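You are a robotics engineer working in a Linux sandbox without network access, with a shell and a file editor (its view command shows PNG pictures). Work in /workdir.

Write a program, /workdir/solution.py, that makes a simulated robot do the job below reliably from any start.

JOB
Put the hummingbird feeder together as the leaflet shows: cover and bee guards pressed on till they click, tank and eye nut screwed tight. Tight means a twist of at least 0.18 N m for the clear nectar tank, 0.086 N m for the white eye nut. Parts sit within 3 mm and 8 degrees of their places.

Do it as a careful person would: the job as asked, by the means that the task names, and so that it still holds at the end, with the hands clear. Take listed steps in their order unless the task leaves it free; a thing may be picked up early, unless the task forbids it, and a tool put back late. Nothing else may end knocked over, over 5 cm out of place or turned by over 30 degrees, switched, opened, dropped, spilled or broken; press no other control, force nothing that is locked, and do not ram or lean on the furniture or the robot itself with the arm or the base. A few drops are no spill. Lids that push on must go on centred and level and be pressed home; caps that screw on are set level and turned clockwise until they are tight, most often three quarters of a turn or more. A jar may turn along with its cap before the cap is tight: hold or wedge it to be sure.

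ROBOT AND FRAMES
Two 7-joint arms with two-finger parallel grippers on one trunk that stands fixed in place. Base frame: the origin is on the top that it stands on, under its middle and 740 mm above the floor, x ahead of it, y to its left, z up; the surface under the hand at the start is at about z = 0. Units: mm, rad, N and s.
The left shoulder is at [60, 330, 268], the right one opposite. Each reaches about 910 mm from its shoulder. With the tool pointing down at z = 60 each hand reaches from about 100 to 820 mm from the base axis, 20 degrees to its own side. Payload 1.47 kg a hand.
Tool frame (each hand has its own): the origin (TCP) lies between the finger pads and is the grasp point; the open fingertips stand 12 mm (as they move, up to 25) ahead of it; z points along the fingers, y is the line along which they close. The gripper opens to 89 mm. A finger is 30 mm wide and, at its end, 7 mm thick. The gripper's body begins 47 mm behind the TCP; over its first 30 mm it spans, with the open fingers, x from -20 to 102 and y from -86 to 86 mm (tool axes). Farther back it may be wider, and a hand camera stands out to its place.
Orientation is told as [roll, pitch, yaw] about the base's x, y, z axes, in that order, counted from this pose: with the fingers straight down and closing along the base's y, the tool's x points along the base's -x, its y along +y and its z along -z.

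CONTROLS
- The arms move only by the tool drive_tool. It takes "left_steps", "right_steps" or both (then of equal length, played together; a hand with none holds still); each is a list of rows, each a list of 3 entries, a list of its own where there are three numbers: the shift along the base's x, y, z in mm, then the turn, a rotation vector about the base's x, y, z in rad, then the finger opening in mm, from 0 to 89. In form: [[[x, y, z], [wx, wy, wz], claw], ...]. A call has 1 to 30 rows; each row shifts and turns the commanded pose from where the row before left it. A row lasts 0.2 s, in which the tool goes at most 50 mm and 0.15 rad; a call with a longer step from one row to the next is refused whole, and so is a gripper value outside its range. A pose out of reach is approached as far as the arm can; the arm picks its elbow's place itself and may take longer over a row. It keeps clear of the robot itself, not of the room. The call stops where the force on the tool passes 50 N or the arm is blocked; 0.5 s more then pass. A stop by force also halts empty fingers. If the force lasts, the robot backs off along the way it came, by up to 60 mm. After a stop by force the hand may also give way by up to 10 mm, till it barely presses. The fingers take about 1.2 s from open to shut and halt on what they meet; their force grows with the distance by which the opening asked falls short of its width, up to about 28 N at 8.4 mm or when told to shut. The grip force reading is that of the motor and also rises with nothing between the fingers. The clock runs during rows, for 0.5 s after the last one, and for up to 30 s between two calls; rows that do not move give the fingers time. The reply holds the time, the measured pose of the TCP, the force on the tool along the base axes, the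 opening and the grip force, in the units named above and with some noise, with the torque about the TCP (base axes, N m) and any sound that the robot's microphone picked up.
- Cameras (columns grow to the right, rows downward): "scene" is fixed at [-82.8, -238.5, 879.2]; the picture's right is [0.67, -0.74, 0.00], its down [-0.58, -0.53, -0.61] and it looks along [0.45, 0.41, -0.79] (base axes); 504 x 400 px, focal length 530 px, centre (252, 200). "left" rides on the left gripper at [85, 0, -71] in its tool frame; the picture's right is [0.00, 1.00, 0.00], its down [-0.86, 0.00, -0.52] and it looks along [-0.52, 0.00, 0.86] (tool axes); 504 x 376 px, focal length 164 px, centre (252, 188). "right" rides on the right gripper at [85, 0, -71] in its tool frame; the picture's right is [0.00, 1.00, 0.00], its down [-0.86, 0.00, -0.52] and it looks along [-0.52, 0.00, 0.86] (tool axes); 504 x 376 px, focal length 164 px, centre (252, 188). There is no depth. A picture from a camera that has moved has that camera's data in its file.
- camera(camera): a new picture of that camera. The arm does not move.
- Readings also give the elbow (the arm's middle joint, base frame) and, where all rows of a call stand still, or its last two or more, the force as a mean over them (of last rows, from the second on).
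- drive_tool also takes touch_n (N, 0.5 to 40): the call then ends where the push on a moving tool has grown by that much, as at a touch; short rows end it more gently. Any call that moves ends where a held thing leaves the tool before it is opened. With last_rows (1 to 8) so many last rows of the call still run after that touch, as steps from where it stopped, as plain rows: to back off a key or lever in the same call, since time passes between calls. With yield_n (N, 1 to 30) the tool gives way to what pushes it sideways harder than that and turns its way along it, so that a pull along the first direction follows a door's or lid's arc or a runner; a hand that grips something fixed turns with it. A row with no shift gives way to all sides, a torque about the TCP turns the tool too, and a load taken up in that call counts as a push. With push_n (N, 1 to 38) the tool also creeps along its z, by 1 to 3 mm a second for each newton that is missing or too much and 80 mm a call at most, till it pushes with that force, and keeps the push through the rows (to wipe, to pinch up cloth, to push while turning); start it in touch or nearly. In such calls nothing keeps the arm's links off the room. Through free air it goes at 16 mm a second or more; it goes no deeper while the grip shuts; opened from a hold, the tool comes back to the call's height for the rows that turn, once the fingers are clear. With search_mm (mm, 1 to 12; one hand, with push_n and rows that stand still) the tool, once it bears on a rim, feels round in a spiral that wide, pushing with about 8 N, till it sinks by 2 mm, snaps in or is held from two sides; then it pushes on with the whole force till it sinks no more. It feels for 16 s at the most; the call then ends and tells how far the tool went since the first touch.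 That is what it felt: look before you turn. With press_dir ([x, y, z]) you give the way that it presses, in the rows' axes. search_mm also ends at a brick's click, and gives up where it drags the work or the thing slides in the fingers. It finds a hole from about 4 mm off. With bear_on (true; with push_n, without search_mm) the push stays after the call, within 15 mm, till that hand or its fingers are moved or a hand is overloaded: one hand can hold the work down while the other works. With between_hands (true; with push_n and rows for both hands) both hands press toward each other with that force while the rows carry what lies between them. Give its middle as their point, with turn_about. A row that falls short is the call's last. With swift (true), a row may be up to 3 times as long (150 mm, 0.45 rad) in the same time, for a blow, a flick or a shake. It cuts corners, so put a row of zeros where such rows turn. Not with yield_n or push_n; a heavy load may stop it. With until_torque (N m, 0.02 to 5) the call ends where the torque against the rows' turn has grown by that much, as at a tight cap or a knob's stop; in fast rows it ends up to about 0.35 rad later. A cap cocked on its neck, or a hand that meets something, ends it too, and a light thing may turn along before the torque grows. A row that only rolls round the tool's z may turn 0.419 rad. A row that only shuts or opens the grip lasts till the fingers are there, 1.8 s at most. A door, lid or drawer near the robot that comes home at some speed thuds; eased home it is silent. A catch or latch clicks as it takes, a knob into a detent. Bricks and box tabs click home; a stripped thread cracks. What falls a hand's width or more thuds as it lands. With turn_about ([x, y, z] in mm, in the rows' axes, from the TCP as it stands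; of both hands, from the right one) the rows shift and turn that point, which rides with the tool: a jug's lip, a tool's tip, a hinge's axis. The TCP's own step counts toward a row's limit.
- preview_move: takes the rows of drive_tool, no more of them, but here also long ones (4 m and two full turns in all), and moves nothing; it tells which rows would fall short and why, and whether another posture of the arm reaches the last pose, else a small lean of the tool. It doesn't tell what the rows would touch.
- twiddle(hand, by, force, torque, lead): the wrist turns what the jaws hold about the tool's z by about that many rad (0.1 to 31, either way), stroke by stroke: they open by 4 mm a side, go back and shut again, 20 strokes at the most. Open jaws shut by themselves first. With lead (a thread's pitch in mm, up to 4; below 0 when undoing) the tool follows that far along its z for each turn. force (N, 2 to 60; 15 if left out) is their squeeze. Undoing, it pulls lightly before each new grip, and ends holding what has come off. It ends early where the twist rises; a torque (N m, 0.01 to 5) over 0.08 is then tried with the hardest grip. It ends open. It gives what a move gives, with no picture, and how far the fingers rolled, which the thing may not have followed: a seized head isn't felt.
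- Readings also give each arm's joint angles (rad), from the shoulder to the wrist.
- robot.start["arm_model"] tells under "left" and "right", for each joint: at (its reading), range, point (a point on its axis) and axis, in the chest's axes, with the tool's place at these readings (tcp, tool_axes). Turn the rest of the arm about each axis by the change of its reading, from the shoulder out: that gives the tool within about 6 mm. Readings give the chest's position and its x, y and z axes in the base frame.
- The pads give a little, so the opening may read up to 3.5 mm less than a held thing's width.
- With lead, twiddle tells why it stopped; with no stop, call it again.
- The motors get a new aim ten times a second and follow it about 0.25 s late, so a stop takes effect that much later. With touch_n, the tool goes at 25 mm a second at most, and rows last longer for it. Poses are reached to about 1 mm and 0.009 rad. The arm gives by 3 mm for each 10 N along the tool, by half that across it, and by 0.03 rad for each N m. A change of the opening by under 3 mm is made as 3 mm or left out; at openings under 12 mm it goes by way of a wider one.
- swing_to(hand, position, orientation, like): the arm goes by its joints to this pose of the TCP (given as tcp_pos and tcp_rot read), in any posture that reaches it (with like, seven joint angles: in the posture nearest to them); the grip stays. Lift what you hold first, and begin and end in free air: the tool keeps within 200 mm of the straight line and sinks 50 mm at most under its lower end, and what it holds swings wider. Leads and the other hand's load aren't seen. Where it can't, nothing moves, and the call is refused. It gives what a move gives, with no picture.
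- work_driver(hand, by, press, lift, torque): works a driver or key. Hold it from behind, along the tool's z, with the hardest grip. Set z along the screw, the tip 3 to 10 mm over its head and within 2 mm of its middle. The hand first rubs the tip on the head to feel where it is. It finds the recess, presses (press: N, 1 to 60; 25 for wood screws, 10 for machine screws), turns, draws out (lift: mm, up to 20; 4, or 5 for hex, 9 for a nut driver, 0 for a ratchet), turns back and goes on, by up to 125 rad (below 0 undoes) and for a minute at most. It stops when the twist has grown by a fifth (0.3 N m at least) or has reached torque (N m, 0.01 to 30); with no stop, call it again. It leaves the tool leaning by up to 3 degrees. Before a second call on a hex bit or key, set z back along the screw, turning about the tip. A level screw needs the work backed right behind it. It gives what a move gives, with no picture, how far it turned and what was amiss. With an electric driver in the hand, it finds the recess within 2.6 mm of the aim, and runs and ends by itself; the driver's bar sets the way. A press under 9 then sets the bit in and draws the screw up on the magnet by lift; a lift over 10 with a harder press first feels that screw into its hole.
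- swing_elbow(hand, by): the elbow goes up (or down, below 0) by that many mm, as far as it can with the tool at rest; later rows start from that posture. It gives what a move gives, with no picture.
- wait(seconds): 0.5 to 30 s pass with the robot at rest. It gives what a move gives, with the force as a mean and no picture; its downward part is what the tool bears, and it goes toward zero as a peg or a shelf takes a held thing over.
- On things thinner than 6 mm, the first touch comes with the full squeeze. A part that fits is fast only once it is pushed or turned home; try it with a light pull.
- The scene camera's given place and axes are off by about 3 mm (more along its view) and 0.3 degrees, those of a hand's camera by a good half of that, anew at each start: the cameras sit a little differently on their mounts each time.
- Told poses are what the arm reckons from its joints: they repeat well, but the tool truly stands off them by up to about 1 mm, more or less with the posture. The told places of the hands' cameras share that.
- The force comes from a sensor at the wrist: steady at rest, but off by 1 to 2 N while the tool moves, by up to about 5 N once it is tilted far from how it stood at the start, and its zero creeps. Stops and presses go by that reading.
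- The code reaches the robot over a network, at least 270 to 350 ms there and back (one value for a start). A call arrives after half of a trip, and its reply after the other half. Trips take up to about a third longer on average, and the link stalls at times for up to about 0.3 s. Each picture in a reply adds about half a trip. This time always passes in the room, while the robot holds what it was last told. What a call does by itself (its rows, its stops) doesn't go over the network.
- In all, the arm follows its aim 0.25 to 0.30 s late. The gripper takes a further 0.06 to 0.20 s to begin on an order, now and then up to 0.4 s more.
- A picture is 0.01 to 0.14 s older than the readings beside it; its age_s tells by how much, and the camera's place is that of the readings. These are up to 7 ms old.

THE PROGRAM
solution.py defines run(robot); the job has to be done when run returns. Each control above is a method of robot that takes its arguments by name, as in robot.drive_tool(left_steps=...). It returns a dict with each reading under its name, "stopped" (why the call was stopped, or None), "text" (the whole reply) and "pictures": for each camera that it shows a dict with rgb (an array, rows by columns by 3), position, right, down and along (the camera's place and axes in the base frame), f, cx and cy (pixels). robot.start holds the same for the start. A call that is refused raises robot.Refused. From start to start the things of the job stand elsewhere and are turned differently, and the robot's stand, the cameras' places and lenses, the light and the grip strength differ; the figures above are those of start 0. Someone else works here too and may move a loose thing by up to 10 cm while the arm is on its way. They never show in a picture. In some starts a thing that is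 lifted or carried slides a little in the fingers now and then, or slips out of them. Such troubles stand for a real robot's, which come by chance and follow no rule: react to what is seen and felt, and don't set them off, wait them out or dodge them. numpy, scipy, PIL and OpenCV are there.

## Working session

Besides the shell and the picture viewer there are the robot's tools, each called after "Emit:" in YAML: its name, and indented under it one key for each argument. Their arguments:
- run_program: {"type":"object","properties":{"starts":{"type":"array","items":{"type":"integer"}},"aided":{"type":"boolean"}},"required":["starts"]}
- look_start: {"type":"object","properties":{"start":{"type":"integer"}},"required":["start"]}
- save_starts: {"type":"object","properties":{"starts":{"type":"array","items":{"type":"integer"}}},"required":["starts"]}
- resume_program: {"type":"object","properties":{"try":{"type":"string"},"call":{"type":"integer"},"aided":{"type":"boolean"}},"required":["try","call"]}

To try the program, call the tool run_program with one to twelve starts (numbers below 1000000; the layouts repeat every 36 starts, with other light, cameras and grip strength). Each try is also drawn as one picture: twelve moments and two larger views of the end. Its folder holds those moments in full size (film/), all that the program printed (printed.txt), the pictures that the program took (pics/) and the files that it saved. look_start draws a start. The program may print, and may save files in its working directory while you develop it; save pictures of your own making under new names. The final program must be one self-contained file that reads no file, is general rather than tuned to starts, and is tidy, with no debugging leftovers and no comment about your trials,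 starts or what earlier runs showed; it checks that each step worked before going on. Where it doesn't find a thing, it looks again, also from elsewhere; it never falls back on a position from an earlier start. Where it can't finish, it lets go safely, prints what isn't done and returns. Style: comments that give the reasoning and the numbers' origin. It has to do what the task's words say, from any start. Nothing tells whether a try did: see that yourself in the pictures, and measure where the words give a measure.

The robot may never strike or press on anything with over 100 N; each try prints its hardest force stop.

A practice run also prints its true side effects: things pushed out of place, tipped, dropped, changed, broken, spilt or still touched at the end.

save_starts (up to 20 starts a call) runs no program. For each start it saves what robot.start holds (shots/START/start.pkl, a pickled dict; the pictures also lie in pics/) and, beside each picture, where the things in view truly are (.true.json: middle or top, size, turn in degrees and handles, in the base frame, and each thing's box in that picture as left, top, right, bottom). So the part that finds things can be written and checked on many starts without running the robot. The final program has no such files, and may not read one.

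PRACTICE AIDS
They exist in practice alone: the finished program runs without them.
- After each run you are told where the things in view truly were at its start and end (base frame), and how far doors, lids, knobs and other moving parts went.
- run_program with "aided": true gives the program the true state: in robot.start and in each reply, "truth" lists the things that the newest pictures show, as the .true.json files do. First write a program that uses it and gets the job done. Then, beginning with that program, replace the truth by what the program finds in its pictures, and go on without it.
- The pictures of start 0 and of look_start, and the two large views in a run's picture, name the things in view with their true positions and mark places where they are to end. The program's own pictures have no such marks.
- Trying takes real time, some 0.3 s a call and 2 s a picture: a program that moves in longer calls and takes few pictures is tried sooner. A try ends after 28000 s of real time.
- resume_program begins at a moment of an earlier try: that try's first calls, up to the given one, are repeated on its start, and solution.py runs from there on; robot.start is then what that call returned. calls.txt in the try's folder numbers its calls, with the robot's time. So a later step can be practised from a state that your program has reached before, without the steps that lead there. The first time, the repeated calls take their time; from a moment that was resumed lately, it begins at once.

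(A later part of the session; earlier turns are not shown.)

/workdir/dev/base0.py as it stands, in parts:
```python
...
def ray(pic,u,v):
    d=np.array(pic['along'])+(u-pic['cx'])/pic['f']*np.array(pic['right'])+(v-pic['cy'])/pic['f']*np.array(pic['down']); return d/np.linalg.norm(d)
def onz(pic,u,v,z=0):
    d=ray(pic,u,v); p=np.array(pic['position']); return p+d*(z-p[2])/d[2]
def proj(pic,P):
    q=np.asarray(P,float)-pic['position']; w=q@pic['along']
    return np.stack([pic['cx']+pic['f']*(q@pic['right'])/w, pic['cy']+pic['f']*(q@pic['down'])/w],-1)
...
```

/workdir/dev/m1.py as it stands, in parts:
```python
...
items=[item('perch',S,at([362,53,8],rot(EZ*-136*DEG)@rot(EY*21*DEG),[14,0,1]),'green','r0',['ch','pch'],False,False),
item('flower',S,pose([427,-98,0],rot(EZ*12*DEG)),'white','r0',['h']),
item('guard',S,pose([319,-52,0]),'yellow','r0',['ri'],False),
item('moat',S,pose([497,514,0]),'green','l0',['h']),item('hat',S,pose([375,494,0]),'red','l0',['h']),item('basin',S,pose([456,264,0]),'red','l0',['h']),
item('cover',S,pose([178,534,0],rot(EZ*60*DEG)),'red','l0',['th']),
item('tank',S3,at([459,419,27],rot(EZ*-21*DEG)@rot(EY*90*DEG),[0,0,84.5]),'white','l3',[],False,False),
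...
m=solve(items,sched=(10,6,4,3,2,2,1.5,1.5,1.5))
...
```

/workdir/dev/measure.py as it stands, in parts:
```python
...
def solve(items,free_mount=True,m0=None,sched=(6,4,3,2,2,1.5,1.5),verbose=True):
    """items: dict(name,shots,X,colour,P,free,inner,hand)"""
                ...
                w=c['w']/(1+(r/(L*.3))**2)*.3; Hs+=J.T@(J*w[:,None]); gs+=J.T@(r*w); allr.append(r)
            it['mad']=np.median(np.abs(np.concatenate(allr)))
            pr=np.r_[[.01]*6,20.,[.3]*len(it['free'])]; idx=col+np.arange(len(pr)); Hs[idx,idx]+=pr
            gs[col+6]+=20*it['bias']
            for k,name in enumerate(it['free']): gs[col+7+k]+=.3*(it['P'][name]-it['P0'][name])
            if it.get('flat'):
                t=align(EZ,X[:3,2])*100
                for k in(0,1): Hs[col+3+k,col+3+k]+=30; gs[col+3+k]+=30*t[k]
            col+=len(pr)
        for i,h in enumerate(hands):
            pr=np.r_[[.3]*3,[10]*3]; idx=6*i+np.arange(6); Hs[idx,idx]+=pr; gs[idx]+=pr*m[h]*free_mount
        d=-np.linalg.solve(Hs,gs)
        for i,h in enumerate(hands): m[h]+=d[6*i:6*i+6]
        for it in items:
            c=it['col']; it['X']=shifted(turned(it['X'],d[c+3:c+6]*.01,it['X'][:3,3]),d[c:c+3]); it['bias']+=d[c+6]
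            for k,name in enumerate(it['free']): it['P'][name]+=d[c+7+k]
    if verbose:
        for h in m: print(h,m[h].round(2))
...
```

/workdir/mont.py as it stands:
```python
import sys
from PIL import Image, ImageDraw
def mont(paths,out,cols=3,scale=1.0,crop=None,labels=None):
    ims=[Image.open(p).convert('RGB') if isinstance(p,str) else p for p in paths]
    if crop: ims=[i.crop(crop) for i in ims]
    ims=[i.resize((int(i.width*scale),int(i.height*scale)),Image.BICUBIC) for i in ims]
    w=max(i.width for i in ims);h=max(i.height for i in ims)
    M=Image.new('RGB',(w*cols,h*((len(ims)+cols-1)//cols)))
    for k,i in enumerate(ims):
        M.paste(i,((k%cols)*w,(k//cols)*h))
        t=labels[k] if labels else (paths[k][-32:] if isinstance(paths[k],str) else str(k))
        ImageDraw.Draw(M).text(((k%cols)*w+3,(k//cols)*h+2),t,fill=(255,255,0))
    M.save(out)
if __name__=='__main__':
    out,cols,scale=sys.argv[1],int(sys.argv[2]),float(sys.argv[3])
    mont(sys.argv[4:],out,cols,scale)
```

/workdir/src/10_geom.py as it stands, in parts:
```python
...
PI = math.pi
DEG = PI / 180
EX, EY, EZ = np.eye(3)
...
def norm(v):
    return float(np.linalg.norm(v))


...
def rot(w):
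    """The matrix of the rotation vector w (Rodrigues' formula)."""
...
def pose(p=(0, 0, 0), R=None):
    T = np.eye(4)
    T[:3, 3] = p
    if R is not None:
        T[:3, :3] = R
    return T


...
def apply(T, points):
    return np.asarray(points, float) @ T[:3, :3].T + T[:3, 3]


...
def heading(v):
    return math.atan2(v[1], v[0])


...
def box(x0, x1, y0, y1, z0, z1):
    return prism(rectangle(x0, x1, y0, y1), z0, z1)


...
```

View /workdir/v/a.png

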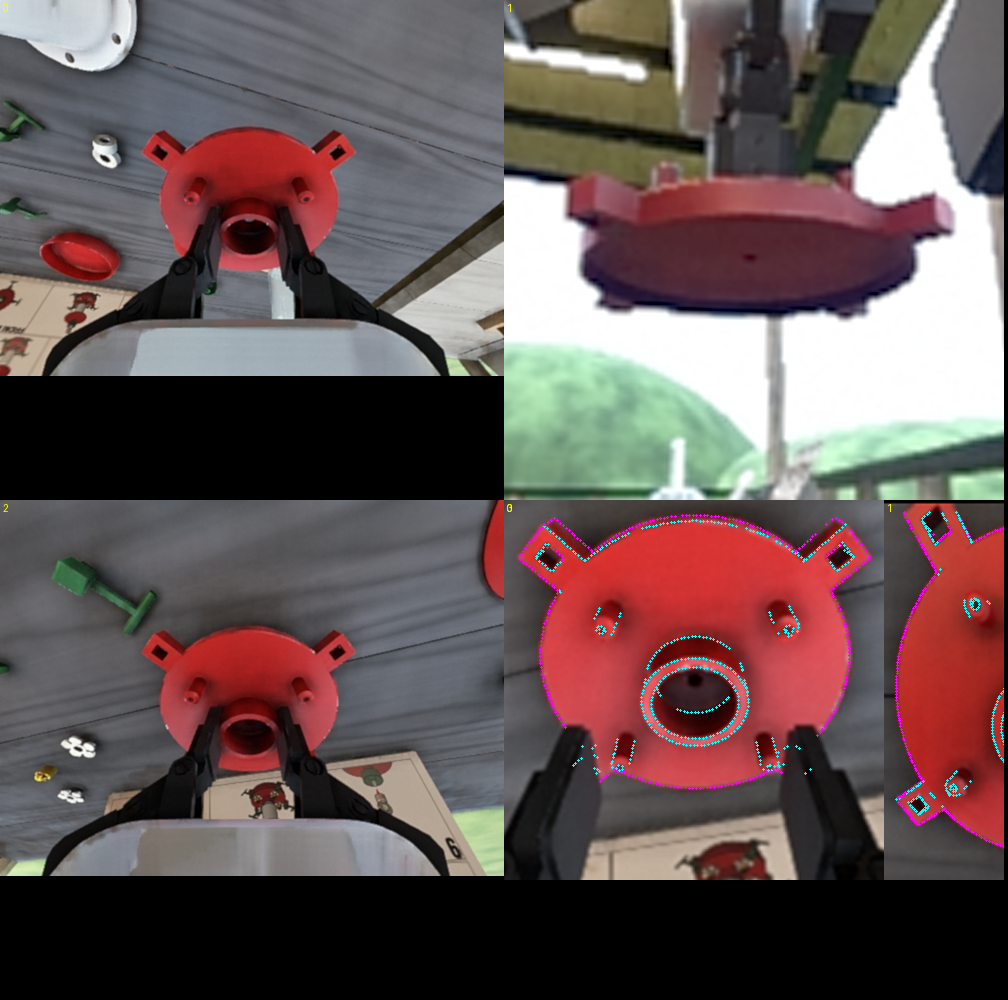

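```bash
cd /workdir/dev
cat > c1.py <<'E'
import json,pickle,collections
from base0 import *
D=collections.defaultdict(list); tabs=[]
for s in range(40):
    d=pickle.load(open(f'../shots/{s}/start.pkl','rb'))
    for c in('left','right','scene'):
        p=d['pictures'][c]; im=p['rgb'].astype(np.float32)+4; T=json.load(open(f'../shots/{s}/pics/000_{c}.true.json'))['things']
        # table colour: samples round the things
        pts=np.array([t['centre'] for t in T]); g=np.array([[x,y,0] for x in range(100,560,20) for y in range(-300,500,20)],float)
        uv=proj(p,g).round().astype(int); ok=(uv[:,0]>0)&(uv[:,0]<504)&(uv[:,1]>0)&(uv[:,1]<(215 if c!='scene' else 400))&((g-p['position'])@p['along']>0)
        v=im[uv[ok,1],uv[ok,0]]; 
        if len(v)<50: continue
        sat=(v.max(1)-v.min(1))/v.max(1); v=v[(sat<.3)&(v.max(1)<190)&(v.max(1)>35)]; tab=np.median(v,0); tabs.append(tab)
        def f(x): x=x/tab; return np.c_[np.log(x[:,0]/x[:,1]),np.log(x[:,1]/x[:,2]),np.log(x[:,2])]
        if c=='scene': continue
        D['table'].append(f(v))
        for t in T:
            if 'box' not in t: continue
            l,u,r,b=t['box']
            if b>212 or r-l<5 or b-u<5: continue
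            x=f(im[u:b,l:r].reshape(-1,3)); n=t['name'].split()[-1]
            key={'perch':-x[:,0],'moat':-x[:,0],'guard':x[:,1],'flower':x[:,2],'nut':x[:,2],'tank':x[:,2]}.get(n,x[:,0])
            k=np.argsort(-key); frac={'perch':.25,'tank':.3}.get(n,.45); D[n].append(x[k[:int(len(k)*frac)]])
np.set_printoptions(precision=2,suppress=True,linewidth=150)
print(np.percentile(tabs,[0,10,50,90,100],axis=0))
for n,L in D.items():
    x=np.concatenate(L); m=np.array([np.median(a,0) for a in L if len(a)]); print(n,len(L)); 
    for k,nm in enumerate(('R/G','G/B','B')): print('   ',nm,np.percentile(x[:,k],[1,10,50,90,99]),' per-thing',np.percentile(m[:,k],[0,5,50,95,100]))
E
python3 c1.py; cd ..; python3 mont.py v/a.png 3 1 shots/{4,7,9}/pics/000_scene.png shots/{10,27,14}/pics/000_right.png
```

```text
[[ 74.    75.    78.  ]
 [ 83.9   83.    86.9 ]
 [ 97.    97.   101.  ]
 [116.55 115.   125.1 ]
 [145.   143.   159.  ]]
table 80
    R/G [-0.08 -0.03  0.    0.03  0.14]  per-thing [-0.01 -0.01  0.    0.01  0.01]
    G/B [-0.06 -0.03  0.    0.04  0.2 ]  per-thing [-0.01 -0.01  0.    0.01  0.04]
    B [-0.7  -0.26  0.    0.16  0.28]  per-thing [-0.  0.  0.  0.  0.]
basin 78
    R/G [0.88 1.17 1.49 2.09 2.85]  per-thing [0.9  1.11 1.45 1.6  1.65]
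    G/B [-0.12  0.    0.12  0.21  0.37]  per-thing [-0.03  0.01  0.12  0.19  0.31]
    B [-3.18 -2.23 -1.22 -0.69 -0.36]  per-thing [-1.52 -1.48 -1.24 -0.68 -0.55]
flower 228
    R/G [-0.1  -0.05 -0.    0.03  0.09]  per-thing [-0.1  -0.06 -0.    0.06  0.09]
    G/B [-0.02  0.02  0.06  0.11  0.16]  per-thing [-0.03  0.    0.06  0.13  0.16]
    B [0.5  0.62 0.83 0.96 1.05]  per-thing [0.49 0.57 0.82 0.99 1.02]
perch 221
    R/G [-1.04 -0.68 -0.44 -0.29 -0.21]  per-thing [-0.99 -0.61 -0.43 -0.28 -0.21]
    G/B [0.19 0.28 0.41 0.58 0.9 ]  per-thing [0.25 0.29 0.4  0.5  0.78]
    B [-2.11 -1.28 -0.59 -0.17  0.08]  per-thing [-2.12 -0.98 -0.6  -0.34 -0.17]
hat 68
    R/G [0.79 0.97 1.2  1.38 2.49]  per-thing [0.96 1.02 1.2  1.33 1.41]
    G/B [-0.17 -0.07  0.04  0.14  0.2 ]  per-thing [-0.11 -0.07  0.03  0.1   0.14]
    B [-2.56 -0.82 -0.58 -0.31 -0.08]  per-thing [-0.79 -0.75 -0.56 -0.39 -0.37]
moat 34
    R/G [-1.96 -1.47 -0.74 -0.36 -0.22]  per-thing [-1.2  -1.06 -0.79 -0.47 -0.34]
    G/B [0.21 0.35 0.69 1.31 1.79]  per-thing [0.36 0.42 0.69 1.08 1.12]
    B [-3.38 -2.94 -1.86 -0.62 -0.04]  per-thing [-2.97 -2.47 -1.83 -1.28 -1.13]
cover 46
    R/G [0.69 0.88 1.24 1.76 2.93]  per-thing [0.72 0.91 1.21 1.43 1.59]
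    G/B [-0.11  0.04  0.14  0.22  0.41]  per-thing [0.01 0.02 0.14 0.2  0.26]
    B [-3.25 -2.03 -0.76 -0.33 -0.05]  per-thing [-1.99 -1.37 -0.73 -0.42 -0.08]
guard 241
    R/G [0.07 0.14 0.22 0.33 0.61]  per-thing [0.08 0.14 0.23 0.31 0.36]
    G/B [0.55 0.73 1.   1.91 3.12]  per-thing [0.56 0.71 0.98 1.26 1.77]
    B [-3.39 -2.24 -0.89 -0.25  0.01]  per-thing [-2.37 -1.52 -0.87 -0.39 -0.25]
tank 14
    R/G [-0.11 -0.06 -0.04 -0.01  0.06]  per-thing [-0.08 -0.08 -0.04 -0.02 -0.02]
    G/B [-0.09  0.02  0.05  0.1   0.13]  per-thing [-0.06 -0.01  0.06  0.11  0.13]
    B [0.59 0.71 0.85 0.94 1.03]  per-thing [0.59 0.67 0.86 0.96 1.  ]
```

```bash
cd /workdir/dev; cat > c2.py <<'E'
from base0 import *
import sys; sys.path.insert(0,'..')
from mont import mont
from PIL import Image
np.set_printoptions(precision=1,suppress=True)
S=pickle.load(open('../runs/004_start0/shots.pkl','rb'))
def tri(obs):
    A=np.zeros((3,3));b=np.zeros(3)
    for i,x,y in obs:
        pic=S[i]; r=ray(pic,503.5-x,375.5-y);M=np.eye(3)-np.outer(r,r);A+=M;b+=M@pic['position']
    return np.linalg.solve(A,b)
print('TL',tri([(0,222,129),(1,101,132)]),'TR',tri([(2,466,128),(3,316,129)]),'BL',tri([(8,210,282),(9,66,283)]),'BR',tri([(10,496,300),(11,338,300)]))
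# horizontal rail: intersect in x-z
def xz(obs):
    A=[];b=[]
    for i,x,y in obs:
        pic=S[i]; r=ray(pic,503.5-x,375.5-y); n=np.array([r[2],-r[0]]); n/=np.linalg.norm(n); A.append(n); b.append(n@pic['position'][[0,2]])
    return np.linalg.lstsq(np.array(A),np.array(b),rcond=None)[0]
print('rail top',xz([(0,100,181),(7,100,499-376),(8,60,809-752)]),'rail bottom',xz([(0,100,211),(7,100,529-376),(8,60,840-752)]),'table edge',xz([(0,100,321),(7,100,619-376),(8,100,936-752)]))
ims=[]
for s,c in((7,'scene'),(9,'scene'),(27,'scene'),(16,'scene')):
    ims.append(Image.fromarray(pickle.load(open(f'../shots/{s}/start.pkl','rb'))['pictures'][c]['rgb']))
S5=pickle.load(open('../runs/005_start0/shots.pkl','rb'))
ims+=[Image.fromarray(s['rgb']).rotate(180) for s in S5 if s['tag'].startswith(('hat el25','cover el25'))]
mont(ims,'../v/a.png',3)
E
python3 c2.py
```

```text
TL [728.6 425.5 266. ] TR [701.5  22.  261. ] BL [586.4 431.4   5.1] BR [572.2  11.8   6.7]
rail top [844.9 209.6] rail bottom [834.9 160.6] table edge [805.3  -7.2]
```

View /workdir/v/a.png

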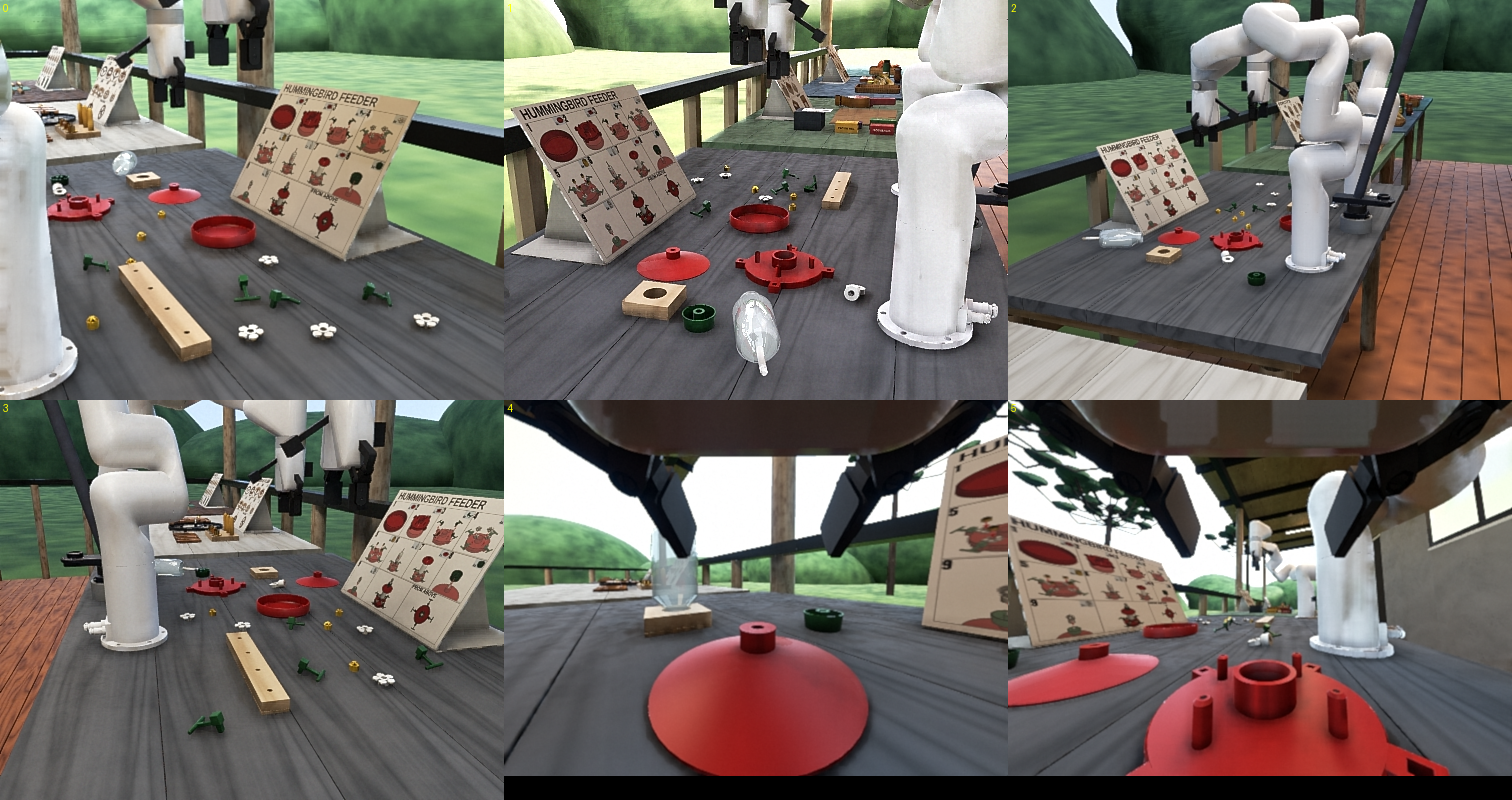

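```bash
cd /workdir/dev; python3 - <<'E'
s=open('measure.py').read()
s=s.replace("            col+=len(pr)\n","            if 'z' in it: Hs[col+2,col+2]+=300; gs[col+2]+=300*(X[2,3]-it['z'])\n            col+=len(pr)\n")
s=s.replace("black=(","wood=(1,0,-1),paper=(1,0,0),black=(")
open('measure.py','w').write(s)
E
cat >> shapes.py <<'E'
def s_block(p):
    a=np.arange(16)*2*PI/16+PI/4; c=np.c_[np.cos(a),np.sin(a)]; sq=c/np.abs(c).max(1)[:,None]*p['w']
    return [np.array([np.c_[r,np.full(16,z)] for r,z in((c*.01,0),(sq,0),(sq,p['h']),(c*p['r'],p['h']),(c*p['r'],5),(c*.01,5))])]
P_block=dict(w=33,h=23,r=16.8)
def s_bar(p): return [box(-p['l'],p['l'],-p['w'],p['w'],0,p['h'])]
P_bar=dict(l=140,w=17,h=18)
def s_leaf(p): return [apply(pose((0,0,p['z']),rot(EY*p['a']*DEG)),box(0,3,-p['w'],p['w'],0,p['h']))]
P_leaf=dict(z=3,a=29,w=210,h=297)
E
cat > m3.py <<'E'
from measure import *
S=pickle.load(open('/workdir/runs/005_start0/shots.pkl','rb')); S3=pickle.load(open('/workdir/runs/006_start3/shots.pkl','rb'));S4=pickle.load(open('/workdir/runs/004_start0/shots.pkl','rb'))
m,L=pickle.load(open('m1.pkl','rb')); P={n:p for n,x,p in L}; X={n:x for n,x,p in L}
def sh(S,n): return [s for s in S if s['tag'].split()[0]==n]
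def item(name,S,colour,hand,fix=(),inner=True,flat=True):
    d=dict(name=name,shots=sh(S,name),X=X[name],colour=colour,hand=hand,P=P[name],free=[k for k in P[name] if k not in fix],inner=inner,flat=flat)
    if flat: d['z']=0
    return d
P['block']=P_block; X['block']=pose([437,334,0]); P['cover']['lz0']=0; P['flower']['e']=.9
P['leaf']=P_leaf; X['leaf']=pose([578,222,0],rot(EZ*-2*DEG))
P['moat'].update(h=20,ht=22); X['moat'][2,3]=0; P['hat'].update(t=2,zc=17,h=31); X['hat'][2,3]=0
items=[item('perch',S,'green','r0',['ch','pch'],False,False),item('flower',S,'white','r0',['e']),item('guard',S,'yellow','r0',['ri'],True),
item('moat',S,'green','l0'),item('hat',S,'red','l0'),item('basin',S,'red','l0'),item('cover',S,'red','l0'),
item('tank',S3,'white','l3',[],False,False),item('nut',S3,'white','l3',[],True,False),item('block',S3,'wood','l3'),item('leaf',S4,'paper','l0',[],False)]
m=solve(items,m0=m,sched=(8,4,3,2,2,1.5,1.5,1.5,1.5,1.5))
print(heading(items[1]['X'][:3,0])/DEG,heading(items[-1]['X'][:3,0])/DEG)
from base0 import onz
for s in (1,32,34):
    d=pickle.load(open(f'../shots/{s}/start.pkl','rb'))['pictures']['scene']
    im=d['rgb'].astype(float); k=((im[...,0]>170)&(im[...,0]-im[...,2]>35)&(im[...,1]>.75*im[...,0])).astype(np.uint8); n,lab,st,_=cv2.connectedComponentsWithStats(k)
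    for i in range(1,n):
        if st[i,4]>500 and st[i,2]>3*st[i,3]:
            v,u=np.nonzero(lab==i); Q=np.array([onz(d,a+.5,b+.5,18)[:2] for a,b in zip(u,v)]); print(s,cv2.minAreaRect(Q.astype(np.float32)))
E
python3 m3.py
```

```text
r0 [-0.34 -1.69  1.72  0.04  0.09  0.38]
l0 [ 0.17  1.73  1.65 -0.23  0.28  0.11]
l3 [ 0.15  0.62 -2.25  0.17 -0.03  0.17]
perch pos [371.43  62.46  12.13] low 0.09 tilt 20.8 mad 0.32 bias 0.18 {'cube': 6.16, 'ch': 0.5, 'top': 13.46, 'peg': 3.22, 'plen': 11.49, 'pch': 0.8, 'bx': 32.94, 'aw': 2.44, 'az0': 0.32, 'az1': 3.99, 'br': 2.58, 'bl': 19.8, 'bz': 2.43}
flower pos [425.19 -97.96   0.  ] low 0.00 tilt 0.0 mad 0.28 bias -0.10 {'ri': 4.67, 'ro': 8.09, 'h': 11.38, 'pc': 12.2, 'pa': 4.73, 'pb': 5.98, 'e': 0.9, 'sk': -0.12, 'z0': 7.94, 'z1': 10.56}
guard pos [319.08 -52.08   0.  ] low 0.00 tilt 0.0 mad 0.23 bias -0.01 {'ri': 4.2, 'ro': 7.85, 'h': 10.84, 'd0': 6.59, 'd1': 5.87, 'd2': 1.5, 'top': 15.5}
moat pos [497.45 513.31   0.  ] low -0.01 tilt 0.0 mad 0.21 bias 0.13 {'ri': 4.25, 'r0': 19.98, 'r1': 22.97, 'h': 19.82, 'w': 1.79, 'rt': 7.99, 'ht': 21.87}
hat pos [374.71 493.95   0.  ] low -0.05 tilt 0.0 mad 0.18 bias 0.03 {'ri': 4.05, 'rb': 12.0, 'r': 61.79, 't': 2.06, 'zc': 17.15, 'h': 29.88}
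basin pos [455.78 263.26   0.  ] low -0.11 tilt 0.1 mad 0.21 bias -0.12 {'r0': 58.81, 'r1': 61.21, 'h': 23.59, 'w': 2.08, 'ri': 56.73, 'f': 2.3}
cover pos [177.43 533.53  -0.  ] low -1.87 tilt 0.0 mad 0.22 bias 0.06 {'r': 65.63, 'd': 11.45, 'co': 21.02, 'ci': 17.17, 'ch': 29.78, 'sw': 3.64, 'lz0': -1.85, 'lz1': 11.71, 'lr': 82.86, 'lw': 8.1, 'sr': 74.89, 'tw': 4.26, 'th': 30.88, 'tc': 2.65, 'ti': 1.53, 'tr': 45.97}
tank pos [379.34 453.65  27.49] low -0.04 tilt 90.4 mad 0.25 bias 0.03 {'rn': 15.77, 'z1': 21.55, 'r': 26.79, 'z2': 35.43, 'h': 122.4, 'f': 12.67, 'rs': 4.11, 'top': 171.62}
nut pos [360.55  17.89  13.86] low 0.08 tilt 103.3 mad 0.25 bias 0.07 {'bi': 3.85, 'r': 10.95, 'h1': 13.24, 'r2': 9.05, 'h2': 15.81, 't': 4.01, 'zc': 27.93, 'ri': 6.95, 'ro': 14.41}
block pos [ 4.3954e+02  3.3332e+02 -1.0000e-02] low -0.01 tilt 0.0 mad 0.29 bias 0.04 {'w': 33.93, 'h': 21.68, 'r': 16.93}
leaf pos [579.3  223.56   0.  ] low 3.01 tilt 0.1 mad 0.26 bias 0.18 {'z': 4.73, 'a': 29.91, 'w': 209.78, 'h': 299.33}
12.229026900900905 -1.89401819921399
32 ((253.71783447265625, -124.54920959472656), (40.06187438964844, 270.8719177246094), 0.07743644714355469)
34 ((246.80772399902344, -324.82391357421875), (269.81964111328125, 39.929508209228516), 89.68771362304688)
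```

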